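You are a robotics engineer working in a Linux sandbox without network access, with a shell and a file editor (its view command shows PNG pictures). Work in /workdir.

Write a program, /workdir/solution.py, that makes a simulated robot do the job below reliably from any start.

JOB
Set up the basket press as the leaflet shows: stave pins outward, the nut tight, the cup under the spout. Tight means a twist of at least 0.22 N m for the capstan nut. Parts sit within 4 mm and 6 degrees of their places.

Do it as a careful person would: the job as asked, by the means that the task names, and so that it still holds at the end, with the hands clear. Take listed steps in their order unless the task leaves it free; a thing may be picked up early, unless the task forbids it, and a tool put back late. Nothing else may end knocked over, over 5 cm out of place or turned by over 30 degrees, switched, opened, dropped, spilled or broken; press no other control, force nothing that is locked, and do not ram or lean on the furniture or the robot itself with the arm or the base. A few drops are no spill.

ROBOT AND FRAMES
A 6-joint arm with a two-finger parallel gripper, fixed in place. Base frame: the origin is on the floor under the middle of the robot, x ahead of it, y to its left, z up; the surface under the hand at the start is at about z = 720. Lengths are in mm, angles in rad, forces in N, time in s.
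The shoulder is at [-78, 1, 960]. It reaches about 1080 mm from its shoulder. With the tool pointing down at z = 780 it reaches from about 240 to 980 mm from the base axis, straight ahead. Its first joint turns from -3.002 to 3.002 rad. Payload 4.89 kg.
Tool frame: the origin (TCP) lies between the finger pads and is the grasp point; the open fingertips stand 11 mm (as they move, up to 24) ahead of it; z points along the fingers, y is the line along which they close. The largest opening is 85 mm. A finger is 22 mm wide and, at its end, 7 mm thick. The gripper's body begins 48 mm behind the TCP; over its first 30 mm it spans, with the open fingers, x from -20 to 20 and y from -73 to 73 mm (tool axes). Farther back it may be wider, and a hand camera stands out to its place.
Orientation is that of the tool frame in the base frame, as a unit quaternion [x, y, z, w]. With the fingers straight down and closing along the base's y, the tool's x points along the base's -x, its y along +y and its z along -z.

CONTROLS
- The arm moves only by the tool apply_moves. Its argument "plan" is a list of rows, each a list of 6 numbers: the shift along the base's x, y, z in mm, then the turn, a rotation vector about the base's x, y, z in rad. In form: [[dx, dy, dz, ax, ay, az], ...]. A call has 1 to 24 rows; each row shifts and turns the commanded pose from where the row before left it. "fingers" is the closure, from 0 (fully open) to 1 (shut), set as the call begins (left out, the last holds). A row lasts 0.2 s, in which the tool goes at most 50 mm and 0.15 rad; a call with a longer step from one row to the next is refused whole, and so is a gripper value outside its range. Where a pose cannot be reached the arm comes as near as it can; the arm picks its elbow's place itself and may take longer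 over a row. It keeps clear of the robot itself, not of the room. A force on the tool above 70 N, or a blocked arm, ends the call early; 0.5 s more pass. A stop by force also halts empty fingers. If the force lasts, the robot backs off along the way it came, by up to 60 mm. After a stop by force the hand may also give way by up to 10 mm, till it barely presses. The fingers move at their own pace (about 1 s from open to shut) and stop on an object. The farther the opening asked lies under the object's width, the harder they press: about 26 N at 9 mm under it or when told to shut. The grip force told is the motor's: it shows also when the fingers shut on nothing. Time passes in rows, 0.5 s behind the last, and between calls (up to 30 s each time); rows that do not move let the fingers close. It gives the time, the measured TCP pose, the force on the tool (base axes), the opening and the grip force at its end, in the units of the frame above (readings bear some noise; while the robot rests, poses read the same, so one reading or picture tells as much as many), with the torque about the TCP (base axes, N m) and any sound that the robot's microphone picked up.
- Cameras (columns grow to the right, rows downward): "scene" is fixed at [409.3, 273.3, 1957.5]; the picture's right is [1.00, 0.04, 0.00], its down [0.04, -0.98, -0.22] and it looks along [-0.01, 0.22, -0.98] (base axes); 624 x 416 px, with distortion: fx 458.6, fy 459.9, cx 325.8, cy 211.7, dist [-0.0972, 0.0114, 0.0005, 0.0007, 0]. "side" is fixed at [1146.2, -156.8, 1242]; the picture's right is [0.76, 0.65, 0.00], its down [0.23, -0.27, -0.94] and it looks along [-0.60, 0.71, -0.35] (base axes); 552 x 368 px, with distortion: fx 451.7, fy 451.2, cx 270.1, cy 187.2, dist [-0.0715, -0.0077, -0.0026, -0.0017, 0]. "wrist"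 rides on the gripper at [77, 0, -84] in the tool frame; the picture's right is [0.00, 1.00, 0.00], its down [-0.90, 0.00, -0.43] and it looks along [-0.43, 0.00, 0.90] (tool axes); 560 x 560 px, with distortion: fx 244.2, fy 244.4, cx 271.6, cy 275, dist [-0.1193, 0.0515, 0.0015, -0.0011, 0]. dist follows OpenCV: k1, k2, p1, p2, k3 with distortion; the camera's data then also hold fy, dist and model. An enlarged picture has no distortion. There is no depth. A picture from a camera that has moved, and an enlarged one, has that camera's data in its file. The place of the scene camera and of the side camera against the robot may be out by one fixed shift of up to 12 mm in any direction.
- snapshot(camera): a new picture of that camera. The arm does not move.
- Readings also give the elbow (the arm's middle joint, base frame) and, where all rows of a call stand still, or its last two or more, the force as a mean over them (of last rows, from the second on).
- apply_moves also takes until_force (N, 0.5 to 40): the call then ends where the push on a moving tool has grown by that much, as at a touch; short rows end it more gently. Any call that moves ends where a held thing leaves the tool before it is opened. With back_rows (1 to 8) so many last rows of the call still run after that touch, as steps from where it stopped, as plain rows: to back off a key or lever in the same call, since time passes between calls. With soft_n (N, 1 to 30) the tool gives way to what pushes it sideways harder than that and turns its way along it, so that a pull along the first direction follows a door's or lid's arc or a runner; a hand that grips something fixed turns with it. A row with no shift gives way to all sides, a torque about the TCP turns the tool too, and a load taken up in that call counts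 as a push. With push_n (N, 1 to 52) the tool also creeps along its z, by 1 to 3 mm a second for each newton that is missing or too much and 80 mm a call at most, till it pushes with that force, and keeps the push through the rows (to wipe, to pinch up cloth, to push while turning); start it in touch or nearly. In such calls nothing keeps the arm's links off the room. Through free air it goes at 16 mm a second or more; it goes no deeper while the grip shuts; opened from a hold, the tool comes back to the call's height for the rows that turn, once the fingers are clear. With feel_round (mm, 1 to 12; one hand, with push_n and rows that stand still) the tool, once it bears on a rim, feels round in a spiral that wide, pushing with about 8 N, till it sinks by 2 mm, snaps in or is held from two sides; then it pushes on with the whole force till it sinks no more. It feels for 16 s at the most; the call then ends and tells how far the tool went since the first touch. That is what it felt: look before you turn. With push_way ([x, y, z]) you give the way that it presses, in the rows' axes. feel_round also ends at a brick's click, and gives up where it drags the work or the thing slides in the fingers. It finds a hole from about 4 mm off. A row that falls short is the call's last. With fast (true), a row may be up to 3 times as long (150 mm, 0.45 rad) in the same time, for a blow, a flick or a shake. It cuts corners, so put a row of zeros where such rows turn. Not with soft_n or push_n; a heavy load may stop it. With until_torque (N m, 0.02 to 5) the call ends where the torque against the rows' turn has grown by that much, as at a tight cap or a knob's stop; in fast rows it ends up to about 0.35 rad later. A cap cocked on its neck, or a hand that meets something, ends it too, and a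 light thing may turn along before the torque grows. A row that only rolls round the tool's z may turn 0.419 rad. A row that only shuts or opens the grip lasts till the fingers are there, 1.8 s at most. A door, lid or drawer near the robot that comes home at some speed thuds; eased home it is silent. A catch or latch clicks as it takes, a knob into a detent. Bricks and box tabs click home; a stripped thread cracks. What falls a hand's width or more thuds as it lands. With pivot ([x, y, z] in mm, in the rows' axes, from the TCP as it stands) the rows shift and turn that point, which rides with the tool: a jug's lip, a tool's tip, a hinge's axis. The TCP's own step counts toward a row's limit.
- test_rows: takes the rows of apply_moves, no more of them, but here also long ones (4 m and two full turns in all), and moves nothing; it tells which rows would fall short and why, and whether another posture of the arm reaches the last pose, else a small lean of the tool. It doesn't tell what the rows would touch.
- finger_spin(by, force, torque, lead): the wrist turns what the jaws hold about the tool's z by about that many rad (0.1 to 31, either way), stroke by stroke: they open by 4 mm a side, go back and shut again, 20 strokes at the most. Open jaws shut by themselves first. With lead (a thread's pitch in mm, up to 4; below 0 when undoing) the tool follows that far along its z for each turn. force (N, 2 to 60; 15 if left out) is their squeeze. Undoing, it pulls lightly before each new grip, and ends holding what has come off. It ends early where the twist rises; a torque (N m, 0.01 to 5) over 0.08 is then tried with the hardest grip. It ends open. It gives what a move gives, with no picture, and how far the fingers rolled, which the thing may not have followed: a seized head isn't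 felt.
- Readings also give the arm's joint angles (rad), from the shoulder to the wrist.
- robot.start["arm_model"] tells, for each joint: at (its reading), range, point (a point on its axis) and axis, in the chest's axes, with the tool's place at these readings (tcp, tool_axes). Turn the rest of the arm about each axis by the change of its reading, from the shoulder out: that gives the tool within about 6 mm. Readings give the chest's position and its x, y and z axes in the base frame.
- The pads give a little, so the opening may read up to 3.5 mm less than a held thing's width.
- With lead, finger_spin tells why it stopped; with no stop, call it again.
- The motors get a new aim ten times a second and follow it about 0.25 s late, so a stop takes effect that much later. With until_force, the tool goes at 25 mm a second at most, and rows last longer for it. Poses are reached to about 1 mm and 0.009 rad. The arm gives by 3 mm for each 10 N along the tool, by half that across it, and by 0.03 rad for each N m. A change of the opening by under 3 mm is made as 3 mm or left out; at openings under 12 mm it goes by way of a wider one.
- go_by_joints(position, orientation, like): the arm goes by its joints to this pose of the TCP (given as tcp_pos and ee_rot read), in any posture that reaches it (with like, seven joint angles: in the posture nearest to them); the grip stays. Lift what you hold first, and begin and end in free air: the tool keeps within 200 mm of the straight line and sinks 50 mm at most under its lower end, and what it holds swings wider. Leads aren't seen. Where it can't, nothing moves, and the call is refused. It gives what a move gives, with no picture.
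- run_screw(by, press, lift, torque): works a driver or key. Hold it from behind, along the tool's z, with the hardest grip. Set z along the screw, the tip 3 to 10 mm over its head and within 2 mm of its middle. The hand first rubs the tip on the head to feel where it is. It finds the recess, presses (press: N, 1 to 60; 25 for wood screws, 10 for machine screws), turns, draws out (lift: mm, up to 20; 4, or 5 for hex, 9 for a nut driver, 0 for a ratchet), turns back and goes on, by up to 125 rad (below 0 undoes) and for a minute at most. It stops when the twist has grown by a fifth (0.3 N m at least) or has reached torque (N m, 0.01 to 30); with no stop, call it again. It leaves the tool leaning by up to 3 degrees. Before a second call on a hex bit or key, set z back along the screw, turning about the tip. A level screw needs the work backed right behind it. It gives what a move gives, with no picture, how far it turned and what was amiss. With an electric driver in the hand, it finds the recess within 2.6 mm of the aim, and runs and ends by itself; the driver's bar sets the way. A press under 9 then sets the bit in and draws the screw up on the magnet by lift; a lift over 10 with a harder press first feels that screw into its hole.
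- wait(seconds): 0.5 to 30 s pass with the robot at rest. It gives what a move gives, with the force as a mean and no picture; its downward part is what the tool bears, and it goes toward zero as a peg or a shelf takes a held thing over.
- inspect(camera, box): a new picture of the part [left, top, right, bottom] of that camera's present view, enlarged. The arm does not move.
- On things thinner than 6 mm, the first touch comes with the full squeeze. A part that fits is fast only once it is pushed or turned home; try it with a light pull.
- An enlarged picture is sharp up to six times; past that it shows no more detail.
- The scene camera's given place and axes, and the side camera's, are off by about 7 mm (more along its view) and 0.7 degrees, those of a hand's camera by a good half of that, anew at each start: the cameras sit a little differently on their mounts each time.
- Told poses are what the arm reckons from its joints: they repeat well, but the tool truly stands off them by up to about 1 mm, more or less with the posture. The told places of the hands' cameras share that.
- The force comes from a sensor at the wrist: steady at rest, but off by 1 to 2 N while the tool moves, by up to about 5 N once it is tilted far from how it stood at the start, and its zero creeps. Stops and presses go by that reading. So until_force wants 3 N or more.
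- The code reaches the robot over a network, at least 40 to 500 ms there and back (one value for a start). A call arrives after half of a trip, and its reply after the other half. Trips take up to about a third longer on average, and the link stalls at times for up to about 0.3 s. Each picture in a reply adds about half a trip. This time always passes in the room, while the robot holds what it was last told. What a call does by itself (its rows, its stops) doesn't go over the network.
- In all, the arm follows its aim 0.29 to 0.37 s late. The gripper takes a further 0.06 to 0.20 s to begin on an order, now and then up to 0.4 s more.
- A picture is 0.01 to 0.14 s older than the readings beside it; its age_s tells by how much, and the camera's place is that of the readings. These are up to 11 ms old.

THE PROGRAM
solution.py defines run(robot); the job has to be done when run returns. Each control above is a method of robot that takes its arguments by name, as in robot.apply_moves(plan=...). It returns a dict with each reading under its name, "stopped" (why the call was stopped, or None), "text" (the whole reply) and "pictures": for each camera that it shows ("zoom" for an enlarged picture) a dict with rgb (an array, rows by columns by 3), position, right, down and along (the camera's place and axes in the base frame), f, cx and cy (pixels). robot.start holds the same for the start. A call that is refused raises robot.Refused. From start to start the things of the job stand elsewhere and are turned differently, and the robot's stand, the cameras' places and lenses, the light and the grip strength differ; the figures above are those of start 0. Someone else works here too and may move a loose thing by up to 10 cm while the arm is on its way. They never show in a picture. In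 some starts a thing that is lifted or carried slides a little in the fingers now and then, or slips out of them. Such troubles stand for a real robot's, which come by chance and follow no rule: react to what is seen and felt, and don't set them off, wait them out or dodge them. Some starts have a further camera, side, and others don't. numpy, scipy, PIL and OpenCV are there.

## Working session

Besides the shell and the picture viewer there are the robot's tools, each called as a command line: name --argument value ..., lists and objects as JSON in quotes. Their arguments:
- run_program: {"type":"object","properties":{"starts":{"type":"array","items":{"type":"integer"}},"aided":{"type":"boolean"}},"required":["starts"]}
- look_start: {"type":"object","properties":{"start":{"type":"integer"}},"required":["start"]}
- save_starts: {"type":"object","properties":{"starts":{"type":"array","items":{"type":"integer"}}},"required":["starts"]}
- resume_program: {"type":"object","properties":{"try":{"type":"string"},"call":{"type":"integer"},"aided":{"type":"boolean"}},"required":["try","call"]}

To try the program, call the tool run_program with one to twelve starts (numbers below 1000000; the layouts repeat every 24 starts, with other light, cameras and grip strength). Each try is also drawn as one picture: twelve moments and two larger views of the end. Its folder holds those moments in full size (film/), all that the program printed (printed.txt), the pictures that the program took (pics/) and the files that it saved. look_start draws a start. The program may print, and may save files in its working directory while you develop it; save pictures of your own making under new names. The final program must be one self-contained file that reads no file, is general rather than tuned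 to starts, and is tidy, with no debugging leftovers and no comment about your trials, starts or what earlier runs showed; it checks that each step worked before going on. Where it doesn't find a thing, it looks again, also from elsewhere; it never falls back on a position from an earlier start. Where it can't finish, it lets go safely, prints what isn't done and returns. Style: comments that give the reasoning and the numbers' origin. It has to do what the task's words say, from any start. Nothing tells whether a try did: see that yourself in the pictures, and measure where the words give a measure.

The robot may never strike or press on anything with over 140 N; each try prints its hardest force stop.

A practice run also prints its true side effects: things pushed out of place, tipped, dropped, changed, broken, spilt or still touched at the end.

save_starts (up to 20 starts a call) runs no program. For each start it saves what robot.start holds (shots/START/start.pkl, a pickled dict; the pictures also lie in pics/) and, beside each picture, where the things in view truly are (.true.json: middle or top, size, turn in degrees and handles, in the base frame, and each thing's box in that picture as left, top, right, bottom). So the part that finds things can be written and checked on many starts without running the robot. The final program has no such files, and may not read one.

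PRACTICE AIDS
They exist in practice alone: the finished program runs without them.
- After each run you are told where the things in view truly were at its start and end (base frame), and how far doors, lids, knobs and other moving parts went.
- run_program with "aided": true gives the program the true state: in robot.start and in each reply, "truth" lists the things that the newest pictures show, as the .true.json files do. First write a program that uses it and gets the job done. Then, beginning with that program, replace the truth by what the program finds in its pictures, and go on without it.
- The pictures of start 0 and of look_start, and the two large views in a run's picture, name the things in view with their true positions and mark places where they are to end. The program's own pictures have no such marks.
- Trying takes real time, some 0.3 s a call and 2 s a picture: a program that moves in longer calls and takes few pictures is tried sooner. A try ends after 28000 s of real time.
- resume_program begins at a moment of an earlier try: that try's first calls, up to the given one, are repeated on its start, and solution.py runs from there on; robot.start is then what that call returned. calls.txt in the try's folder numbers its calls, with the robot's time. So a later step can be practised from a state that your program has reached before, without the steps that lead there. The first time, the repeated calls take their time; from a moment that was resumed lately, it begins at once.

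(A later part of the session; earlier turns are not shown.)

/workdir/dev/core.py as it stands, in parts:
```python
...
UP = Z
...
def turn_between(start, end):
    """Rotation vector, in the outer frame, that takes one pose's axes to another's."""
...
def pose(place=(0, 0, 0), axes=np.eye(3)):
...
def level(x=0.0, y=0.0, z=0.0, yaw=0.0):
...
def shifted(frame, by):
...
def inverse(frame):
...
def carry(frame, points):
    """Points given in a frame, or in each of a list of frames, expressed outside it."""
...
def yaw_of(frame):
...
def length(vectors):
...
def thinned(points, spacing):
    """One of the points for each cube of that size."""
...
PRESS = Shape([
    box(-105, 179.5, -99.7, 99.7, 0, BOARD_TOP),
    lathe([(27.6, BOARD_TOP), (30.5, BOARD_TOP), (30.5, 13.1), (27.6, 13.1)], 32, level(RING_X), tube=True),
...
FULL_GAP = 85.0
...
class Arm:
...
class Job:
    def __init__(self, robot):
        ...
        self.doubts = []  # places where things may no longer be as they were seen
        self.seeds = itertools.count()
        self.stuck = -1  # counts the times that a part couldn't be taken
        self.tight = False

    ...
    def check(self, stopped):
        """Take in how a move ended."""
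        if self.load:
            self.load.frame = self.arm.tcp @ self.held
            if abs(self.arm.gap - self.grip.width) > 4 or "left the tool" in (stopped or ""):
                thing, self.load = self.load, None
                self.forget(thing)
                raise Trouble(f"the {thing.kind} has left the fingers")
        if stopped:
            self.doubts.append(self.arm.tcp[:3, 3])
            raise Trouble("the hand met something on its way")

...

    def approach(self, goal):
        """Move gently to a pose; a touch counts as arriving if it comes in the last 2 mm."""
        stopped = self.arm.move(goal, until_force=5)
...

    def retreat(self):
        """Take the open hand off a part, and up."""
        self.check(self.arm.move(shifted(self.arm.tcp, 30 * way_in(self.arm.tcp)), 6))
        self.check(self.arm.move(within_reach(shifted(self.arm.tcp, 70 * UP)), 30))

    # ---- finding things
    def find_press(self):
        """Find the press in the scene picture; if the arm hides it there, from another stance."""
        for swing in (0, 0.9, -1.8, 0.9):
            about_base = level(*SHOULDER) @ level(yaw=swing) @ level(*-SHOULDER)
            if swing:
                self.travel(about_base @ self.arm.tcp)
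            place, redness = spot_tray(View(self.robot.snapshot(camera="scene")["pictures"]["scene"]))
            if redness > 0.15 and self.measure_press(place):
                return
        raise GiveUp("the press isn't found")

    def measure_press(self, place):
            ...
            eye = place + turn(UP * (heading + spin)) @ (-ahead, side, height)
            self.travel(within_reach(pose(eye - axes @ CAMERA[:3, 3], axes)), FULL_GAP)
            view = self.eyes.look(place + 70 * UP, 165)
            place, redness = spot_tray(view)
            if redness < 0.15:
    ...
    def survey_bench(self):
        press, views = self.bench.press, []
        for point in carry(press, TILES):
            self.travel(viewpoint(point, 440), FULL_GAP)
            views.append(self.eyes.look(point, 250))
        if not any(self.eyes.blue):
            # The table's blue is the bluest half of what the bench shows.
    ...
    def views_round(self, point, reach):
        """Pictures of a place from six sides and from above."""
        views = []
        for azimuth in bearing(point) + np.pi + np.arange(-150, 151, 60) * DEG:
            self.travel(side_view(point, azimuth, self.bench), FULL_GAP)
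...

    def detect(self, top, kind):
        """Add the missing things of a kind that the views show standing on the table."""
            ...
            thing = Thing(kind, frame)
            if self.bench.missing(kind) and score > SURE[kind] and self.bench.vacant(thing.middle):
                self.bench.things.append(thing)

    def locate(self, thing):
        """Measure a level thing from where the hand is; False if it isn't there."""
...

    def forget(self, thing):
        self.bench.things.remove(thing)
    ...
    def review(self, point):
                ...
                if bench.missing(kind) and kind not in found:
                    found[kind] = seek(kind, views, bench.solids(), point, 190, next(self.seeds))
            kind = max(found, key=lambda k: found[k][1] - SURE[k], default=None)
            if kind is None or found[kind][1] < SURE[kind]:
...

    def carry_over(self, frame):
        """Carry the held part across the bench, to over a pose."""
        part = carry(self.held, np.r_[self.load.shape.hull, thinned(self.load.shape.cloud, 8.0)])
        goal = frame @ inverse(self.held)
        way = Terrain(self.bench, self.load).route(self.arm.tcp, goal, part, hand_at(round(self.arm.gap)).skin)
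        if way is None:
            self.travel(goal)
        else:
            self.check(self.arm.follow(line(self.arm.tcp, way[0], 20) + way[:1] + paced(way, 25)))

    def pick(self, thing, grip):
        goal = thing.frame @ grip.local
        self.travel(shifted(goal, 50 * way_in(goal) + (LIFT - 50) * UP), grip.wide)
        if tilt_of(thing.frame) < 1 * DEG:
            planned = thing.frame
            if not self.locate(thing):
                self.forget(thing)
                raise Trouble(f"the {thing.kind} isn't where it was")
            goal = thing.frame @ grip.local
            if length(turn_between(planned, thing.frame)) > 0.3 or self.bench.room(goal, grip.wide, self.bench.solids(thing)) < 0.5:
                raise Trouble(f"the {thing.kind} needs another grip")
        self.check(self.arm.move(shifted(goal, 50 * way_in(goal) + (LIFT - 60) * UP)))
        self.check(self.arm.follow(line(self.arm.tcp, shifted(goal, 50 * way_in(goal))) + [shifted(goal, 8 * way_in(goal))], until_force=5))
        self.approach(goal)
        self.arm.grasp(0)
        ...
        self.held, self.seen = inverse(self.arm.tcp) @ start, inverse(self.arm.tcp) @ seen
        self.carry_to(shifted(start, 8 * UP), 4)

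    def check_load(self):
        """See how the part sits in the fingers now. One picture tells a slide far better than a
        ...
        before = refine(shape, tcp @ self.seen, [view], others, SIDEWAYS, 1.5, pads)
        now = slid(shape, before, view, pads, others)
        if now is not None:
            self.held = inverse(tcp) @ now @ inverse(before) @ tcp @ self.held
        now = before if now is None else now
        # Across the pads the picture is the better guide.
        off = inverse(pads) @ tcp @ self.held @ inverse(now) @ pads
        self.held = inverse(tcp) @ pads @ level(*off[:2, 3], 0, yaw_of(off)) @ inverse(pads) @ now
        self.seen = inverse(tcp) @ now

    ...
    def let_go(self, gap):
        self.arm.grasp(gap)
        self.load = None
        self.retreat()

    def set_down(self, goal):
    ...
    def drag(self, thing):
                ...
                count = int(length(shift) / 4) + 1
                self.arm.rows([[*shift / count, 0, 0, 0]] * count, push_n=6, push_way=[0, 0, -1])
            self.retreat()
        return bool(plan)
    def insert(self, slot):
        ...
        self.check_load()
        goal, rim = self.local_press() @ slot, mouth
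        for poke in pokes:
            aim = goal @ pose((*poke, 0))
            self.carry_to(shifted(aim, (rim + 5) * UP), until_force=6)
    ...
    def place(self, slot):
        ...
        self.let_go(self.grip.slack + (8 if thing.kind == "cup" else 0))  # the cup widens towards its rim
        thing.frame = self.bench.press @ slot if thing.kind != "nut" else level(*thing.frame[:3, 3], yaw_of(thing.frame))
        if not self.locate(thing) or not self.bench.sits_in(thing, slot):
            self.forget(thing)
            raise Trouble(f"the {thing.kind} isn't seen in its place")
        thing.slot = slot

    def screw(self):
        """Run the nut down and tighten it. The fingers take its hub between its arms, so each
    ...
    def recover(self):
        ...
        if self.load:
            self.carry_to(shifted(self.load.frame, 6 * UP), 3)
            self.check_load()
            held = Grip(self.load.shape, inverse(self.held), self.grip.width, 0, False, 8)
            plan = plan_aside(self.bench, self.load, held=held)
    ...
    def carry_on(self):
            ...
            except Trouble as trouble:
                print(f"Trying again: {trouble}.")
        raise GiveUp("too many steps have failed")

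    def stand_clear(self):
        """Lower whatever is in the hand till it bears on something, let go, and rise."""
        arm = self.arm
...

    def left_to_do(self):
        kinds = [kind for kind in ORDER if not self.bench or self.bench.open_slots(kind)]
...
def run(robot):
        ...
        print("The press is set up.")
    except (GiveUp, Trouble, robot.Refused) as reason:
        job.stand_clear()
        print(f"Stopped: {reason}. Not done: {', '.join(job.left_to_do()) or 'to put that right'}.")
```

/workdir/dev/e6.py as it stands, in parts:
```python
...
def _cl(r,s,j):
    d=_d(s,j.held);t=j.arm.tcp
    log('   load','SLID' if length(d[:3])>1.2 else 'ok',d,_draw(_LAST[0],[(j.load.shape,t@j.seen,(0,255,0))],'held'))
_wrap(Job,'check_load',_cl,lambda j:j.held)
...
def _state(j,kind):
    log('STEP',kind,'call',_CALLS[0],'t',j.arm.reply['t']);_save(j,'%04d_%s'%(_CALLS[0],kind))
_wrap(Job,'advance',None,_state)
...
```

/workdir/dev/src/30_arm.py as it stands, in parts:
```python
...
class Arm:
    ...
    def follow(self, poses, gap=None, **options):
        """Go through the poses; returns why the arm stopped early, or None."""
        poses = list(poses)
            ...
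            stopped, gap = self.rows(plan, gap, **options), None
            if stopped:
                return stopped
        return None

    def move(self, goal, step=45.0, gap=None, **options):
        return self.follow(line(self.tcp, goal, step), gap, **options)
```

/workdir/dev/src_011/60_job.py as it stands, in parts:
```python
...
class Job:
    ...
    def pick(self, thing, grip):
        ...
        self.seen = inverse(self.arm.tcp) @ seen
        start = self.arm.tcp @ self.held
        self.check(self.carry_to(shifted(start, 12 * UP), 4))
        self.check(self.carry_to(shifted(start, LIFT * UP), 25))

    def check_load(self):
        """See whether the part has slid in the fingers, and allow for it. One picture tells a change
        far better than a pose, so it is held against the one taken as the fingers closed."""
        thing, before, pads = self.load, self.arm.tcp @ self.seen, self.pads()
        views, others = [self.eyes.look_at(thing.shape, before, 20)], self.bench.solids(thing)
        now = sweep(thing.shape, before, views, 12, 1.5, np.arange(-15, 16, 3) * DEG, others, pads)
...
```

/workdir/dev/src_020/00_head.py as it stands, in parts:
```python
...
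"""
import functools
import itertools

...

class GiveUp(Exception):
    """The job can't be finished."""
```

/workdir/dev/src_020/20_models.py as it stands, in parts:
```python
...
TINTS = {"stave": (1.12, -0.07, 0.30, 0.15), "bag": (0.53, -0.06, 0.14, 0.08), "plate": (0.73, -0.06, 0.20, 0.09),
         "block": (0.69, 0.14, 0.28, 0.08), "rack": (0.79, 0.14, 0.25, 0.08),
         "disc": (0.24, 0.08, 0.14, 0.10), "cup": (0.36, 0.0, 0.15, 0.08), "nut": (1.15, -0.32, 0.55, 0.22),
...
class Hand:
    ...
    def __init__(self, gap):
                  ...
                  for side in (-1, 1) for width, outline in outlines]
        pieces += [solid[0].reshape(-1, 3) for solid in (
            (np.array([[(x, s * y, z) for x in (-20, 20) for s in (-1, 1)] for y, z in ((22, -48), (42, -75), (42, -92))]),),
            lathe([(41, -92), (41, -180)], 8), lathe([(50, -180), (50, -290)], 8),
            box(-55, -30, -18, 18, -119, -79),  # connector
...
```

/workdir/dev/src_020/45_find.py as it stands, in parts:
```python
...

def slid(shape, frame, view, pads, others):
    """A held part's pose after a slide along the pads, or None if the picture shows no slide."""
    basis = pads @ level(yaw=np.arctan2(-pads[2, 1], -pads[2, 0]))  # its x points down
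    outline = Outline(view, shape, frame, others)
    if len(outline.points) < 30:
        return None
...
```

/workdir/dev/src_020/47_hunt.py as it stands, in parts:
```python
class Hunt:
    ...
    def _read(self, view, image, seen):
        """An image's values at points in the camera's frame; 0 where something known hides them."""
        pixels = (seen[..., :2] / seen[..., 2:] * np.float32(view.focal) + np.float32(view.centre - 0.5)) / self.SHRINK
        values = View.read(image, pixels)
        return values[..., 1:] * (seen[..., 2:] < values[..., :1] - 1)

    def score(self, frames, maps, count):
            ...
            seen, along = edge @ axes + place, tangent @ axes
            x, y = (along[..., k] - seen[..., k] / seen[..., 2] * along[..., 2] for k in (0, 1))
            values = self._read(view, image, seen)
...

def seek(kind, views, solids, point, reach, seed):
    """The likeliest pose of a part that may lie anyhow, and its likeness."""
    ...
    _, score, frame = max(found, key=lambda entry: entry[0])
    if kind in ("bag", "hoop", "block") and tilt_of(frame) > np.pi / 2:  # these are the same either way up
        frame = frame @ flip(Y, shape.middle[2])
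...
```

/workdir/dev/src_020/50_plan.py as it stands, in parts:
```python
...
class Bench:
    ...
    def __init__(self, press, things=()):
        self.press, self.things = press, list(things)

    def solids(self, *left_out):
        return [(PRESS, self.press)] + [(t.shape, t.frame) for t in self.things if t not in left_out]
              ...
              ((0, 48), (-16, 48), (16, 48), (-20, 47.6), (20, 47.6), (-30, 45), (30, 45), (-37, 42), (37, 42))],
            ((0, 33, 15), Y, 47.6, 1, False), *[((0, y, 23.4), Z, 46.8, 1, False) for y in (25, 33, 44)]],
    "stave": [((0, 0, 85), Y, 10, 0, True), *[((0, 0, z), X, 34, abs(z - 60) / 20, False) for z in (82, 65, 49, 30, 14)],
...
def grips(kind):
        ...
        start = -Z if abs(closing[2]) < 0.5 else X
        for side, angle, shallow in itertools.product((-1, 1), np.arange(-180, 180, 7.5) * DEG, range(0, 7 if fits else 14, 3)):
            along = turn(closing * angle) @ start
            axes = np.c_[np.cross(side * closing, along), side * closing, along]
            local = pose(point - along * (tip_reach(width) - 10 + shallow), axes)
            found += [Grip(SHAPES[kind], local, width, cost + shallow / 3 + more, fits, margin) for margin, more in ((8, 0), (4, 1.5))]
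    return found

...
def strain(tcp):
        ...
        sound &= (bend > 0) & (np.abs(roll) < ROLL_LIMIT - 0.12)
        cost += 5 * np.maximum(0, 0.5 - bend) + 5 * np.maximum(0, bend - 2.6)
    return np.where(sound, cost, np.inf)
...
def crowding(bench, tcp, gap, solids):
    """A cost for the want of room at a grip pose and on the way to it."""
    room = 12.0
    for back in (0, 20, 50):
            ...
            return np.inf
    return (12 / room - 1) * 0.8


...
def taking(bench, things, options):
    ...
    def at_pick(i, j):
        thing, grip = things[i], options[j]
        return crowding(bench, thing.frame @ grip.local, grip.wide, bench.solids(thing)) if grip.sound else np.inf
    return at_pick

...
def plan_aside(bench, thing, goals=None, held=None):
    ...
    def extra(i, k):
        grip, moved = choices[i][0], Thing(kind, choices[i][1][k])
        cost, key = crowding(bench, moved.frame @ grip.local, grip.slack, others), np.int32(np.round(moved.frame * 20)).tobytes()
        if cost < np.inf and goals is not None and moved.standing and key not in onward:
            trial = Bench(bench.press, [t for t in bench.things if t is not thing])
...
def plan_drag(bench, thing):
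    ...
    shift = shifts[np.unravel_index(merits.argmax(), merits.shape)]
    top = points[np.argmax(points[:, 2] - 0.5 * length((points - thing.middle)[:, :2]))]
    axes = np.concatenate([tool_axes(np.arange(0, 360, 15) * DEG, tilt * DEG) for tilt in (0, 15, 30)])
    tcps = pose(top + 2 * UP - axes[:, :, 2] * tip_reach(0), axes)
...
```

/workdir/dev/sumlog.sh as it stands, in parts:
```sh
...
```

View /tmp/a.png

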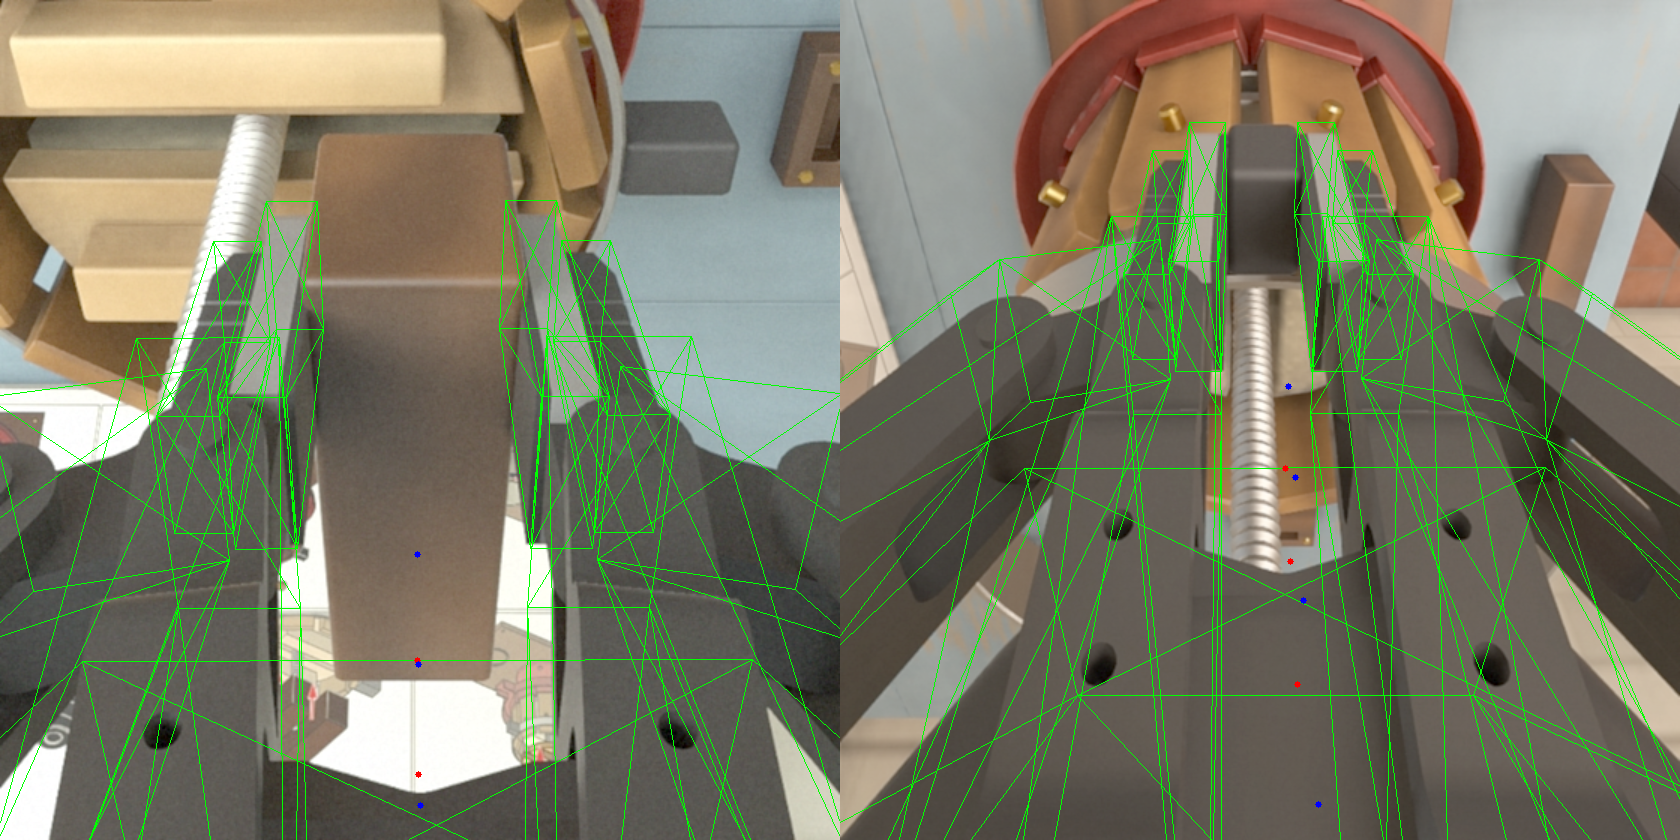

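```bash
cd /workdir/dev; cat > /tmp/ed.py <<'E'
def edit(p,*pairs):
    p='/workdir/dev/src/'+p;s=open(p).read()
    for a,b in zip(pairs[::2],pairs[1::2]):
        assert s.count(a)==1,(p,s.count(a),a)
        s=s.replace(a,b)
    open(p,'w').write(s)
def between(p,a,b):
    s=open('/workdir/dev/src/'+p).read();i=s.index(a);return s[i:s.index(b,i)]
E
python3 - <<'E'
import sys;sys.path.insert(0,'/tmp')
from ed import *
edit('00_head.py','''class GiveUp(Exception):''','''class OutOfReach(Trouble):
    """The arm stopped short of a pose without touching anything."""


class GiveUp(Exception):''','import functools\n','import contextlib\nimport functools\n')
edit('20_models.py',
'''        pieces += [solid[0].reshape(-1, 3) for solid in (
            (np.array([[(x, s * y, z) for x in (-20, 20) for s in (-1, 1)] for y, z in ((22, -48), (42, -75), (42, -92))]),),
''','''        palm = ((8, 22, -48), (20, 27, -54), (20, 42, -75), (20, 42, -92))
        pieces += [np.array([(a * x, b * y, z) for x, y, z in palm for a in (-1, 1) for b in (-1, 1)])]
        pieces += [solid[0].reshape(-1, 3) for solid in (
''',
'"block": (0.69, 0.14, 0.28, 0.08)','"block": (0.76, 0.11, 0.32, 0.10)')
edit('30_arm.py',
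'''        """Go through the poses; returns why the arm stopped early, or None."""''',
'''        """Go through the poses; returns why a force stopped the arm early, or None."""''',
'''            if stopped:
                return stopped
        return None
''','''            if stopped:
                return stopped
            if length(self.tcp[:3, 3] - batch[-1][:3, 3]) > 10 or length(turn_between(self.tcp, batch[-1])) > 0.1:
                raise OutOfReach("the arm doesn't get where it should")
        return None
''')
edit('47_hunt.py',
'''        pixels = (seen[..., :2] / seen[..., 2:] * np.float32(view.focal) + np.float32(view.centre - 0.5)) / self.SHRINK
        values = View.read(image, pixels)
''','''        flat = seen[..., :2] / np.maximum(seen[..., 2:], 1)
        values = View.read(image, (flat * np.float32(view.focal) + np.float32(view.centre - 0.5)) / self.SHRINK)
''',
'seen[..., k] / seen[..., 2] * along[..., 2]','seen[..., k] / np.maximum(seen[..., 2], 1) * along[..., 2]',
between('47_hunt.py','def seek(','    if kind in ("bag", "hoop", "block") and'),
'''def unlikely(kind, frame, solids):
    """What speaks against a pose, on the scale of a likeness: that a known thing of the kind is there
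    already, that it lies in something solid, or that it rests on nothing."""
    shape, points = SHAPES[kind], carry(frame, SHAPES[kind].edge)
    if any(other is shape and length(carry(place, shape.middle) - carry(frame, shape.middle)) < 8 for other, place in solids):
        return 1.0
    afloat = points[:, 2].min() - TABLE
    for other, place in solids:
        near = length(carry(place, other.middle) - carry(frame, shape.middle)) < other.radius + shape.radius
        if near and other is not SHAPES["leaflet"]:  # which is too steep to lie on
            afloat = min(afloat, KDTree(carry(place, other.cloud)).query(points)[0].min())
    if kind == "stave":  # the racks have slots for it, which their shape leaves out
        solids = [solid for solid in solids if solid[0] is not SHAPES["rack"]]
    return 0.06 * max(0, sunk(shape, frame, solids) - 1) + np.clip(0.02 * (afloat - 5), 0, 0.5)


def seek(kind, views, solids, point, reach, seed, guesses=()):
    """The likeliest pose of a part that may lie anyhow, or near one of the guesses, and its likeness."""
    shape, found = SHAPES[kind], []
    hunted = Hunt(kind, views, solids, seed).best(point, reach)
    for frame in [*guesses, *(guess @ change for guess in hunted for change in [np.eye(4), *FLIPS.get(kind, [])])]:
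        frame = refine(shape, frame, views, solids, FREE, 3.5)
        if kind == "hoop":
            frame = on_lugs(frame, views, solids, 90)
        frame = refine(shape, frame, views, solids, FREE, 2.0)
        score = likeness(kind, frame, views, solids) - unlikely(kind, frame, solids)
        found.append((score + (0.5 * pin_evidence(frame, views, solids) if kind == "stave" else 0), score, frame))
    _, score, frame = max(found, key=lambda entry: entry[0])
''')
edit('45_find.py',
'''def slid(shape, frame, view, pads, others):
    """A held part's pose after a slide along the pads, or None if the picture shows no slide."""
    basis = pads @ level(yaw=np.arctan2(-pads[2, 1], -pads[2, 0]))  # its x points down
    outline = Outline(view, shape, frame, others)
''','''def hanging(pads):
    """The pads' frame, turned about the closing line till its x points down."""
    return pads @ level(yaw=np.arctan2(-pads[2, 1], -pads[2, 0]))


def swung(shape, frame, view, pads, others):
    """A held part's likeliest pose after a swing of any size, up to where its weight hangs under the pads."""
    basis = hanging(pads)
    down, aside, _ = carry(inverse(basis) @ frame, shape.face.mean(0))
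    most = -np.arctan2(aside, down)
    turns = np.linspace(0, most, 2 + int(abs(most) * shape.radius / 2))
    frame = sweep(shape, shifted(frame, 4 * basis[:3, 0]), [view], 6, 1.5, turns, others, basis)
    return refine(shape, frame, [view], others, SLID, 2.0, basis)


def slid(shape, frame, view, pads, others):
    """A held part's pose after a slide along the pads, or None if the picture shows no slide."""
    basis, outline = hanging(pads), Outline(view, shape, frame, others)
''')
edit('50_plan.py',
'''        self.press, self.things = press, list(things)
''','''        self.press, self.things = press, list(things)
        self.failures = []  # tool poses at which a grip or an entry went wrong
''',
'[((0, y, 23.4), Z, 46.8, 1, False) for y in (25, 33, 44)]','[((0, y, 23.9), Z, 51, 1, False) for y in (25, 33, 44)]',
'''        for side, angle, shallow in itertools.product((-1, 1), np.arange(-180, 180, 7.5) * DEG, range(0, 7 if fits else 14, 3)):
''','''        # A shallow grip leaves less to slide through; the hoop, with its long lever, swings down in one.
        shallows = range(0, (13 if not fits else 4 if kind == "hoop" else 7), 3)
        for side, angle, shallow in itertools.product((-1, 1), np.arange(-180, 180, 7.5) * DEG, shallows):
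''',
'''            found += [Grip(SHAPES[kind], local, width, cost + shallow / 3 + more, fits, margin) for margin, more in ((8, 0), (4, 1.5))]
''','''            found += [Grip(SHAPES[kind], local, width, cost + (shallow / 3) ** 1.5 + more, fits, margin)
                      for margin, more in ((8, 0), (4, 1.5))]
''',
'5 * np.maximum(0, bend - 2.6)','5 * np.maximum(0, bend - 2.45)',
'''    """A cost for the want of room at a grip pose and on the way to it."""
''','''    """A cost for the want of room at a grip pose and on the way to it, and for failures near that pose."""
''',
'''    return (12 / room - 1) * 0.8
''','''    apart = [np.hypot(length(tcp[:3, 3] - old[:3, 3]) / 15, length(turn_between(tcp, old)) / 0.4) for old in bench.failures]
    return (12 / room - 1) * 0.8 + 5 * np.exp(-np.square(apart)).sum()


def slips_past(thing, tcp, gap):
    """Whether the open hand stays clear of the thing itself on the way to its grip, or from it."""
    points = carry(inverse(tcp) @ thing.frame, thing.shape.cloud)
    way = way_in(tcp) @ tcp[:3, :3]
    return all(hand_at(round(gap)).distance(points - back * way) > 0.9 for back in (10, 20, 33, 50))
''',
'''        return crowding(bench, thing.frame @ grip.local, grip.wide, bench.solids(thing)) if grip.sound else np.inf
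''','''        tcp = thing.frame @ grip.local
        cost = crowding(bench, tcp, grip.wide, bench.solids(thing)) if grip.sound else np.inf
        return cost if cost < np.inf and slips_past(thing, tcp, grip.wide) else np.inf
''',
'''        cost, key = crowding(bench, moved.frame @ grip.local, grip.slack, others), np.int32(np.round(moved.frame * 20)).tobytes()
''','''        tcp, key = moved.frame @ grip.local, np.int32(np.round(moved.frame * 20)).tobytes()
        cost = crowding(bench, tcp, grip.slack, others) if slips_past(moved, tcp, grip.slack) else np.inf
''',
'''    top = points[np.argmax(points[:, 2] - 0.5 * length((points - thing.middle)[:, :2]))]
''','''    # The fingertips need a level face near the middle, with nothing higher within their half width.
    faces, levelness = carry(thing.frame, thing.shape.face), thing.shape.normal @ thing.frame[2, :3]
    peaks = np.array([points[group, 2].max() for group in KDTree(points[:, :2]).query_ball_point(faces[:, :2], 14)])
    k = np.argmin(length((faces - thing.middle)[:, :2]) + 10 * (peaks - faces[:, 2]) - 50 * levelness)
    top = np.array([*faces[k, :2], peaks[k]])
''')
E
python3 build.py >/dev/null; grep -n "self.check(\|self.travel(" src/60_job.py | wc -l
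```

```text
23
```

```bash
cd /workdir/dev; python3 - <<'E'
import sys;sys.path.insert(0,'/tmp')
from ed import *
J='60_job.py'
edit(J,
'''        self.seeds = itertools.count()
''','''        self.aim = None  # the tool pose of the grip or entry that is being tried
        self.seeds = itertools.count()
''',
'''    def approach(self, goal):
''','''    def look_from(self, tcp, point, reach):
        """A picture of a place, taken as near to a pose as the arm gets."""
        with contextlib.suppress(OutOfReach):
            self.travel(tcp, FULL_GAP)
        return self.eyes.look(point, reach)

    def approach(self, goal):
''',
'''        self.check(self.arm.move(shifted(self.arm.tcp, 30 * way_in(self.arm.tcp)), 6))
        self.check(self.arm.move(within_reach(shifted(self.arm.tcp, 70 * UP)), 30))
''','''        with contextlib.suppress(OutOfReach):
            self.check(self.arm.move(shifted(self.arm.tcp, 30 * way_in(self.arm.tcp)), 6))
            self.check(self.arm.move(within_reach(shifted(self.arm.tcp, 70 * UP)), 30))
''',
'''        for swing in (0, 0.9, -1.8, 0.9):
            about_base = level(*SHOULDER) @ level(yaw=swing) @ level(*-SHOULDER)
            if swing:
                self.travel(about_base @ self.arm.tcp)
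            place, redness = spot_tray(View(self.robot.snapshot(camera="scene")["pictures"]["scene"]))
            if redness > 0.15 and self.measure_press(place):
                return
''','''        start = self.arm.tcp
        for swing in np.array([0, 0.8, 1.6, 2.4]) * -np.sign(bearing(start[:3, 3])):
            with contextlib.suppress(Trouble):
                if swing:
                    self.travel(level(*SHOULDER) @ level(yaw=swing) @ level(*-SHOULDER) @ start)
                place, redness = spot_tray(View(self.robot.snapshot(camera="scene")["pictures"]["scene"]))
                if redness > 0.15 and self.measure_press(place):
                    return
''',
'''            self.travel(within_reach(pose(eye - axes @ CAMERA[:3, 3], axes)), FULL_GAP)
            view = self.eyes.look(place + 70 * UP, 165)
''','''            view = self.look_from(within_reach(pose(eye - axes @ CAMERA[:3, 3], axes)), place + 70 * UP, 165)
''',
'''        press, views = self.bench.press, []
        for point in carry(press, TILES):
            self.travel(viewpoint(point, 440), FULL_GAP)
            views.append(self.eyes.look(point, 250))
''','''        """Take pictures of the whole bench, and add the missing things that stand on it."""
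        press = self.bench.press
        views = [self.look_from(viewpoint(point, 440), point, 250) for point in carry(press, TILES)]
''',
between(J,'''        views = []
        for azimuth in''','    def detect('),
'''        sides = [side_view(point, bearing(point) + a, self.bench) for a in np.arange(30, 360, 60) * DEG]
        return [self.look_from(tcp, point, reach) for tcp in [*sides, viewpoint(point, 380)]]

''',
'''            if self.bench.missing(kind) and score > SURE[kind] and self.bench.vacant(thing.middle):
                self.bench.things.append(thing)
''','''            if self.bench.missing(kind) and score > SURE[kind] and self.bench.vacant(thing.middle):
                if sunk(shape, frame, [(PRESS, self.bench.press)]) < 4:  # the press's board is of the blocks' wood
                    self.bench.things.append(thing)
''',
between(J,'    def locate(','    def forget('),
'''    def locate(self, thing, allowance=0.0):
        """Measure a level thing from where the hand is; False if it isn't there."""
        view = self.eyes.look_at(thing.shape, thing.frame, 20)
        frame, score = fit(thing.kind, thing.frame, [view], self.bench.solids(thing), 4.0, np.array([-4, 0, 4]) * DEG)
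        if score + allowance < SURE[thing.kind]:
            return False
        thing.frame = frame
        return True

''',
'''                    found[kind] = seek(kind, views, bench.solids(), point, 190, next(self.seeds))
''','''                    places = [bench.press @ slot for slot in bench.open_slots(kind)[::len(slots(kind)[0])]]
                    places = [frame for frame in places if length((frame[:3, 3] - point)[:2]) < 150]
                    found[kind] = seek(kind, views, bench.solids(), point, 190, next(self.seeds), places)
''',
between(J,'    def carry_over(','    def pick('),
'''    def carry_over(self, frame):
        """Carry the held part across the bench, to over a pose."""
        tcp, goal, shape = self.arm.tcp, frame @ inverse(self.held), self.load.shape
        part = carry(self.held, np.r_[shape.hull, thinned(shape.cloud, 8.0)])
        swings = self.load.kind == "hoop"
        if swings:  # it counts as a full disc, or it would dip over the spindle, and may swing down by 10 degrees
            inner = [(x, y, 0) for x in range(-70, 71, 10) for y in range(-70, 71, 10) if np.hypot(x, y) < 76]
            part = np.r_[part, carry(self.held, inner)]
            part -= np.outer(np.sin(10 * DEG) * length(part), tcp[2, :3])
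        way = Terrain(self.bench, self.load).route(tcp, goal, part, hand_at(round(self.arm.gap)).skin)
        if way is None:
            self.travel(goal)
            return

        def guarded(at):
            """Over the press, the hoop goes slowly and stops at a touch."""
            return swings and length((carry(at, part) - self.bench.press[:3, 3])[:, :2]).min() < 110

        for slowly, stretch in itertools.groupby(line(tcp, way[0], 20) + way[:1] + paced(way, 25), guarded):
            self.check(self.arm.follow(stretch, **({"until_force": 6} if slowly else {})))

''',
'''        goal = thing.frame @ grip.local
        self.travel(shifted(goal, 50 * way_in(goal)''','''        goal = self.aim = thing.frame @ grip.local
        self.travel(shifted(goal, 50 * way_in(goal)''',
'''        self.check(self.arm.follow(line(self.arm.tcp, shifted(goal, 50 * way_in(goal))) + [shifted(goal, 8 * way_in(goal))], until_force=5))
''','''        far, near = (shifted(goal, back * way_in(goal)) for back in (50, 8))
        self.check(self.arm.follow(line(self.arm.tcp, far) + [near], until_force=5))
''',
'''        self.carry_to(shifted(start, 8 * UP), 4)
''','''        self.carry_to(shifted(start, 8 * UP), 4)
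        self.aim = None
''',
'''        now = slid(shape, before, view, pads, others)
        if now is not None:
''','''        now = slid(shape, before, view, pads, others)
        if edge_support(shape, before if now is None else now, [view], others)[0] < 0.3:
            view = self.eyes.look(pads[:3, 3], 1.5 * shape.radius)
            guesses = [before if now is None else now, swung(self.load.shape, before, view, pads, others)]
            supports = [edge_support(shape, guess, [view], others)[0] for guess in guesses]
            now = guesses[1] if supports[1] > max(0.4, supports[0] + 0.2) else now
        if now is not None:
''',
'''        self.arm.grasp(gap)
        self.load = None
        self.retreat()
''','''        self.arm.grasp(max(gap, self.arm.gap + 4))
        self.load = None
        self.retreat()
''',
'''                self.arm.rows([[*shift / count, 0, 0, 0]] * count, push_n=6, push_way=[0, 0, -1])
''','''                self.arm.rows([STILL] * 5 + [[*shift / count, 0, 0, 0]] * count, push_n=6, push_way=[0, 0, -1])
''',
'''        goal, rim = self.local_press() @ slot, mouth
''','''        goal, rim = self.local_press() @ slot, mouth
        self.aim = goal @ inverse(self.held)
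''',
'''        thing.frame = self.bench.press @ slot if thing.kind != "nut" else level(*thing.frame[:3, 3], yaw_of(thing.frame))
        if not self.locate(thing) or not self.bench.sits_in(thing, slot):
''','''        thing.frame = level(*thing.frame[:3, 3], yaw_of(thing.frame)) if thing.kind == "nut" else self.bench.press @ slot
        # It was felt to go home, so a poorer likeness will do.
        if not self.locate(thing, 0.1) or not self.bench.sits_in(thing, slot):
''',
'''        thing.slot = slot

    def screw''','''        thing.slot, self.aim = slot, None

    def screw''',
'''            self.carry_to(shifted(self.load.frame, 6 * UP), 3)
            self.check_load()
            held''','''            self.check(self.arm.move(shifted(self.arm.tcp, 6 * UP), 3))
            self.check_load()
            held''',
'''                print(f"Trying again: {trouble}.")
''','''                print(f"Trying again: {trouble}.")
                if self.aim is not None:
                    self.bench.failures.append(self.aim)
                self.aim = None
''',
between(J,'''        if self.load:
            arm.move(shifted(arm.tcp, (TABLE''','    def left_to_do'),
'''        if self.load:
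            with contextlib.suppress(OutOfReach):
                arm.move(shifted(arm.tcp, (TABLE - arm.tcp[2, 3]) * UP), 5, until_force=4)
            arm.grasp(self.grip.slack)
        with contextlib.suppress(OutOfReach):
            arm.move(shifted(arm.tcp, 30 * way_in(arm.tcp)), 6)
            arm.move(within_reach(shifted(arm.tcp, max(0, SAFE + 60 - arm.tcp[2, 3]) * UP)), 30)

''',
'''    except (GiveUp, Trouble, robot.Refused) as reason:
''','''    except Exception as reason:  # whatever ends the work, the hand must let go and stand clear
''')
E
cat >> hooks.py <<'E'
_wrap(None,'swung',lambda r,s,shape,frame,view,pads,others:log('   SWUNG?',_d(frame,r),'%.2f %.2f'%(edge_support(shape,frame,[view],others)[0],edge_support(shape,r,[view],others)[0]),_draw(view,[(shape,r,(0,255,0))],'swung')))
_oi=OutOfReach.__init__
def _oi2(s,*a): _oi(s,*a);log('   SHORT at',_JOB[0].arm.tcp[:3,3],_JOB[0].arm.reply['text'][-200:].replace('\n',' | '))
OutOfReach.__init__=_oi2
E
sed -i "s/log('   load','SLID' if length(d\[:3\])>1.2 else 'ok',d,/log('   load','SLID' if length(d[:3])>1.2 else 'ok',d,'sup %.2f'%edge_support(j.load.shape.fine,t@j.seen,[_LAST[0]],j.bench.solids(j.load))[0],/" hooks.py
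sed -i "s/log('STEP',kind,'call',_CALLS\[0\],'t',j.arm.reply\['t'\])/log('STEP',kind,'call',_CALLS[0],'t',j.arm.reply['t'],'MB',__import__('resource').getrusage(0).ru_maxrss>>10)/" hooks.py
sed -i 's/SLID\\|found/SLID\\|SWUNG\\|SHORT\\|found/' sumlog.sh
python3 build.py; python3 lint.py core.py | grep -v "unused local" | grep -v long; (time python3 t21.py 0 1 2 3 4 5 > /tmp/o1 2>&1) 2>&1 | grep real & python3 t21.py 6 7 8 9 10 16 17; wait; cat /tmp/o1
```

```text
unused globals ['ALONG_X', 'NUT_ARM']
no attr self.__dict__ 528
unused methods []
6 ['hoop aside(r939 tilt0 w2 5s)'] 40s
7 ['stave aside(r921 tilt7 w34 0s)', 'stave aside(r1045 tilt45 w34 0s)'] 32s
8 [] 30s
9 [] 31s
10 [] 33s
16 ['stave aside(r907 tilt7 w34 0s)', 'hoop aside(r1051 tilt29 w2 1s)', 'block slow 15'] 40s
real	3m34.615s
17 ['hoop aside(r1053 tilt30 w2 1s)'] 33s
0 ['stave aside(r854 tilt0 w34 1s)'] 39s
1 ['bag aside(r725 tilt22 w42 15s)', 'bag aside(r590 tilt0 w45 7s)', 'stave aside(r972 tilt22 w34 1s)'] 53s
2 ['stave aside(r956 tilt15 w34 0s)'] 28s
3 [] 31s
4 [] 32s
5 ['stave aside(r462 tilt0 w10 0s)'] 32s
```

```bash
cd /workdir; tail -3 runs/023_start12/log.txt | cut -c1-400; cd dev; cat > t30.py <<'E'
from t22 import *
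for s in range(24):
    st=pickle.load(open(f'../shots/{s}/start.pkl','rb'));p,r=spot_tray(View(st['pictures']['scene']))
    t=np.array(st['tcp_pos']);print(s,'tcp b %.2f r %.0f z %.0f'%(bearing(t),length(t[:2]-SHOULDER[:2]),t[2]),'press b %.2f r %.0f red %.2f'%(bearing(p),length(p[:2]-SHOULDER[:2]),r))
E
python3 t30.py
```

```text
[  51] -50 [ 471.8 -490.4 1059.5] [ 471.38 -490.27 1060.  ]
[  70] 40 [ 550.2  411.1 1061.3] [ 550.27  411.38 1060.  ]
[  88] 80 [ 171.   630.  1059.7] [ 171.13  630.28 1060.  ]
0 tcp b 1.80 r 571 z 1114 press b 1.04 r 722 red 0.95
1 tcp b 1.98 r 495 z 1162 press b 1.21 r 761 red 0.95
2 tcp b 0.08 r 440 z 1122 press b -0.03 r 636 red 0.73
3 tcp b -0.47 r 568 z 1145 press b 0.13 r 702 red 0.94
4 tcp b 2.02 r 496 z 1160 press b 1.22 r 703 red 0.90
5 tcp b 0.43 r 567 z 1090 press b 0.38 r 617 red 0.88
6 tcp b -0.61 r 484 z 1126 press b -0.00 r 597 red 0.97
7 tcp b -0.81 r 389 z 1097 press b -0.48 r 662 red 0.96
8 tcp b 0.39 r 535 z 1112 press b -0.58 r 604 red 0.95
9 tcp b 0.35 r 553 z 1146 press b 0.35 r 568 red 0.78
10 tcp b 0.75 r 558 z 1111 press b 0.22 r 732 red 0.95
11 tcp b -0.34 r 501 z 1104 press b 0.30 r 653 red 0.96
12 tcp b -0.01 r 500 z 1095 press b 0.29 r 657 red 0.63
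13 tcp b -0.83 r 490 z 1077 press b -0.51 r 628 red 0.56
14 tcp b 1.04 r 505 z 1172 press b 0.37 r 607 red 0.97
15 tcp b -1.42 r 513 z 1071 press b -0.71 r 559 red 0.97
16 tcp b 0.20 r 501 z 1159 press b 0.41 r 770 red 0.96
17 tcp b 0.78 r 468 z 1085 press b 0.28 r 662 red 0.93
18 tcp b 1.02 r 469 z 1124 press b 0.38 r 650 red 0.95
19 tcp b 0.61 r 552 z 1165 press b 0.99 r 671 red 0.95
20 tcp b 0.36 r 504 z 1103 press b 0.28 r 763 red 0.92
21 tcp b 1.54 r 588 z 1117 press b 1.13 r 680 red 0.95
22 tcp b -0.75 r 540 z 1082 press b -0.15 r 588 red 0.97
23 tcp b 0.95 r 476 z 1128 press b 0.41 r 617 red 0.95
```

```bash
cd /workdir/dev; python3 - <<'E'
import sys;sys.path.insert(0,'/tmp')
from ed import *
edit('60_job.py',
'''        for swing in np.array([0, 0.8, 1.6, 2.4]) * -np.sign(bearing(start[:3, 3])):
            with contextlib.suppress(Trouble):
                if swing:
                    self.travel(level(*SHOULDER) @ level(yaw=swing) @ level(*-SHOULDER) @ start)
''','''        for swing in (0, 0.5, -0.5):
            with contextlib.suppress(Trouble):
                if swing:  # gently, as the walls aren't known yet
                    stance = level(*SHOULDER) @ level(yaw=swing) @ level(*-SHOULDER) @ start
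                    self.arm.follow(arc(self.arm.tcp, stance, stance[2, 3]), until_force=8)
''')
E
python3 build.py hooks.py e6.py
```

```text
(no output)
```

run_program --starts '[9,17]'

```text
start 9: the program ran to its end; ended at 1459 s after 777 calls; force stops 0; side effects: none; picture: runs/025_start9/film.png
truly, at the start (base frame, mm): press stave middle [491.0, 295.0, 769.0], turned 48.0 degrees; press stave middle [554.0, 421.0, 769.0], turned -63.0 degrees; press stave middle [341.0, 622.0, 769.0], turned -15.0 degrees; press stave middle [729.0, 321.0, 769.0], turned 94.0 degrees; press stave middle [249.0, 339.0, 769.0], turned -101.0 degrees; press stave middle [388.0, 449.0, 769.0], turned 120.0 degrees; press stave middle [256.0, 252.0, 769.0], turned 71.0 degrees; press stave middle [296.0, 223.0, 769.0], turned 135.0 degrees; press stave middle [240.0, 454.0, 769.0], turned -176.0 degrees; press stave middle [516.0, 487.0, 769.0], turned 171.0 degrees; steel hoop middle [948.0, 32.0, 729.0], turned 60.0 degrees; pulp bag middle [130.0, 414.0, 745.0], turned 136.0 degrees; half plate middle [630.0, -84.0, 734.0], turned 132.0 degrees; pressing block middle [404.0, 113.0, 735.0], turned -118.0 degrees; pulp bag middle [366.0, 279.0, 745.0], turned 101.0 degrees; half plate middle [886.0, -204.0, 734.0], turned -84.0 degrees
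truly, at the end (base frame, mm): press stave middle [626.0, 135.0, 841.0], turned -153.0 degrees; press stave middle [532.0, 230.0, 841.0], turned 63.0 degrees; press stave middle [656.0, 166.0, 841.0], turned -117.0 degrees; press stave middle [605.0, 267.0, 841.0], turned -9.0 degrees; press stave middle [562.0, 261.0, 841.0], turned 27.0 degrees; press stave middle [525.0, 187.0, 841.0], turned 99.0 degrees; press stave middle [643.0, 248.0, 841.0], turned -45.0 degrees; press stave middle [545.0, 148.0, 841.0], turned 135.0 degrees; press stave middle [583.0, 129.0, 841.0], turned 171.0 degrees; press stave middle [664.0, 209.0, 841.0], turned -81.0 degrees; steel hoop middle [597.0, 199.0, 873.0], turned 135.0 degrees; pulp bag middle [617.0, 222.0, 835.0], turned -45.0 degrees; half plate middle [617.0, 221.0, 874.0], turned -45.0 degrees; pressing block middle [580.0, 214.0, 903.0], turned 135.0 degrees; pulp bag middle [571.0, 175.0, 835.0], turned 136.0 degrees; half plate middle [571.0, 175.0, 874.0], turned 135.0 degrees

start 17: the program ran to its end; ended at 1058 s after 785 calls; force stops 0; side effects: none; picture: runs/025_start17/film.png
truly, at the start (base frame, mm): press stave middle [251.0, 386.0, 769.0], turned 120.0 degrees; press stave middle [520.0, 389.0, 769.0], turned -120.0 degrees; press stave middle [623.0, 463.0, 769.0], turned 145.0 degrees; press stave middle [619.0, 309.0, 769.0], turned 109.0 degrees; press stave middle [831.0, 214.0, 769.0], turned 61.0 degrees; press stave middle [472.0, 558.0, 769.0], turned 113.0 degrees; press stave middle [721.0, 447.0, 769.0], turned 177.0 degrees; press stave middle [574.0, 230.0, 769.0], turned -134.0 degrees; press stave middle [715.0, 342.0, 769.0], turned 166.0 degrees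; press stave middle [540.0, 541.0, 769.0], turned -157.0 degrees; steel hoop middle [1106.0, -119.0, 729.0], turned -61.0 degrees; pulp bag middle [344.0, 311.0, 745.0], turned 37.0 degrees; half plate middle [786.0, -138.0, 734.0], turned -47.0 degrees; pressing block middle [566.0, 58.0, 735.0], turned 155.0 degrees; pulp bag middle [417.0, 220.0, 745.0], turned -60.0 degrees; half plate middle [966.0, -280.0, 734.0], turned -79.0 degrees
truly, at the end (base frame, mm): press stave middle [689.0, 93.0, 841.0], turned 171.0 degrees; press stave middle [769.0, 173.0, 841.0], turned -81.0 degrees; press stave middle [732.0, 100.0, 841.0], turned -153.0 degrees; press stave middle [750.0, 212.0, 841.0], turned -45.0 degrees; press stave middle [668.0, 225.0, 841.0], turned 28.0 degrees; press stave middle [763.0, 131.0, 841.0], turned -117.0 degrees; press stave middle [637.0, 195.0, 841.0], turned 63.0 degrees; press stave middle [712.0, 232.0, 841.0], turned -9.0 degrees; press stave middle [650.0, 113.0, 841.0], turned 135.0 degrees; press stave middle [631.0, 152.0, 841.0], turned 99.0 degrees; steel hoop middle [1128.0, -213.0, 729.0], turned -62.0 degrees; pulp bag middle [677.0, 139.0, 835.0], turned 133.0 degrees; half plate middle [786.0, -138.0, 734.0], turned -47.0 degrees; pressing block middle [566.0, 58.0, 735.0], turned 155.0 degrees; pulp bag middle [723.0, 187.0, 835.0], turned -44.0 degrees; half plate middle [966.0, -280.0, 734.0], turned -79.0 degrees
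```

```bash
cd /workdir/runs; N=45 ../dev/sumlog.sh 025_start9 025_start17; grep -a MB 025_start9/log.txt | sed -n '1p;$p'; grep -a -h -o "sup [0-9.-]*" 025*/log.txt | sort | head -8 | tr '\n' ' '; grep -a -n -A16 -m1 "PICK hoop" 025_start17/log.txt | cut -c1-220
```

```text
== 025_start9
[  88] found {} 23
[ 130]    load SLID [-0.06  1.91  0.03 -0.05  0.   -0.1 ] v002
[ 273]    load SLID [ 5.79  0.18 -5.58 -0.07 -3.12 -0.1 ] v014
[ 363]    load SLID [  0.23  -0.55 -10.68  -0.06   0.15   0.1 ] v022
[ 404] PRINT Trying again: the stave has left the fingers.
[ 404] REVIEW [-186.9   161.18   69.63] call 201
[ 436]    seek stave [-266.19  147.74   49.  ] tilt 0 score 0.78 v026
[ 509]    load SLID [-0.49 -0.9   0.84 -0.33 -0.23  0.24] v032
[ 793] PRINT Trying again: the hoop isn't seen in its place.
[ 793] REVIEW [  1.07   2.76 153.3 ] call 385
[ 833]    seek hoop [  1.2    2.43 153.94] tilt 0 score 0.75 v055
[1681] FINAL True [('block', [-1.9, 0.6, 0.4, 0.5, 0.7, -0.2]), ('block', [-0.3, 0.8, -0.5, 0.8, -0.2, -0.2]), ('cup', [2.0, -0.2, 0.6, 0.1, -0.7, -2.6]), ('hoop', [-1.2,
[1681] DONE
[1590]    twist 0.255 gap 29.7 [1607]    twist 0.353 gap 29.7 
== 025_start17
[  88] found {} 23
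[ 124]    load SLID [-0.38  2.31 -0.06  0.12 -0.   -0.7 ] v002
[ 711] PRINT Trying again: the hand met something on its way.
[ 711] REVIEW [473.25  10.8   35.7 ] call 365
[ 730]    doubted [('hoop', [485.0, 87.0, 9.0], np.float64(-0.02))]
[ 740]    seek hoop [568.5   35.85   9.1 ] tilt 0 score 0.82 v050
[ 740] DRAG hoop False
[ 740] PRINT Trying again: no way is found to take the hoop.
[ 740] REVIEW [568.5   35.85   9.1 ] call 379
[ 761] DRAG hoop False
[ 761] PRINT Trying again: no way is found to take the hoop.
[ 761] REVIEW [568.42  35.76   9.1 ] call 393
[ 775] DRAG hoop False
[ 775] PRINT Trying again: no way is found to take the hoop.
[ 775] REVIEW [568.38  35.74   9.1 ] call 407
[ 790] DRAG hoop False
[ 790] PRINT Trying again: no way is found to take the hoop.
[ 790] REVIEW [568.32  35.73   9.1 ] call 421
[ 805] DRAG hoop False
[ 805] PRINT Trying again: no way is found to take the hoop.
[ 805] REVIEW [568.41  35.75   9.1 ] call 435
[ 820] DRAG hoop False
[ 820] PRINT Trying again: no way is found to take the hoop.
[ 820] REVIEW [568.31  35.79   9.1 ] call 449
[ 835] DRAG hoop False
[ 835] PRINT Trying again: no way is found to take the hoop.
[ 835] REVIEW [568.42  35.79   9.1 ] call 463
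[ 850] DRAG hoop False
[ 850] PRINT Trying again: no way is found to take the hoop.
[ 850] REVIEW [568.33  35.8    9.1 ] call 477
[ 865] DRAG hoop False
[ 865] PRINT Trying again: no way is found to take the hoop.
[ 865] REVIEW [568.33  35.78   9.1 ] call 491
[ 880] DRAG hoop False
[ 880] PRINT Trying again: no way is found to take the hoop.
[ 880] REVIEW [568.32  35.84   9.1 ] call 505
[ 895] DRAG hoop False
[ 895] PRINT Trying again: no way is found to take the hoop.
[ 895] REVIEW [568.33  35.81   9.1 ] call 519
[ 909] DRAG hoop False
[ 909] PRINT Trying again: no way is found to take the hoop.
[ 909] REVIEW [568.41  35.79   9.1 ] call 533
[ 923] DRAG hoop False
[ 923] PRINT Trying again: no way is found to take the hoop.
[ 923] REVIEW [568.32  35.66   9.1 ] call 547

178:[ 700] PICK hoop [486.03  86.95   9.1 ] tilt 0 lean 30 pad [-17.03  75.15  17.2 ] w 2.5 18.5 call 360
179-[ 705]    fit hoop moved [ 0.89 -0.18  0.   -0.    0.   -0.22] score 0.77 v049
180-[ 711]      rows t=654 1 None {'until_force': 5} -> [473.25  10.8   35.7 ] F [0.6 1.7 1.9] T [-0.09, 0.18, -0.16] gap 18.8 stopped in row 1: touch
181-[ 711] PRINT Trying again: the hand met something on its way.
182-[ 711] REVIEW [473.25  10.8   35.7 ] call 365
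183-[ 730]    doubted [('hoop', [485.0, 87.0, 9.0], np.float64(-0.02))]
184-[ 740]    seek hoop [568.5   35.85   9.1 ] tilt 0 score 0.82 v050
185-[ 740] STEP hoop call 379 t 670.4
186-[ 740] DRAG hoop False
187-[ 740] PRINT Trying again: no way is found to take the hoop.
188-[ 740] REVIEW [568.5   35.85   9.1 ] call 379
189-[ 761] STEP hoop call 393 t 693.3
190-[ 761] DRAG hoop False
191-[ 761] PRINT Trying again: no way is found to take the hoop.
192-[ 761] REVIEW [568.42  35.76   9.1 ] call 393
193-[ 775] STEP hoop call 407 t 706.4
194-[ 775] DRAG hoop False
```

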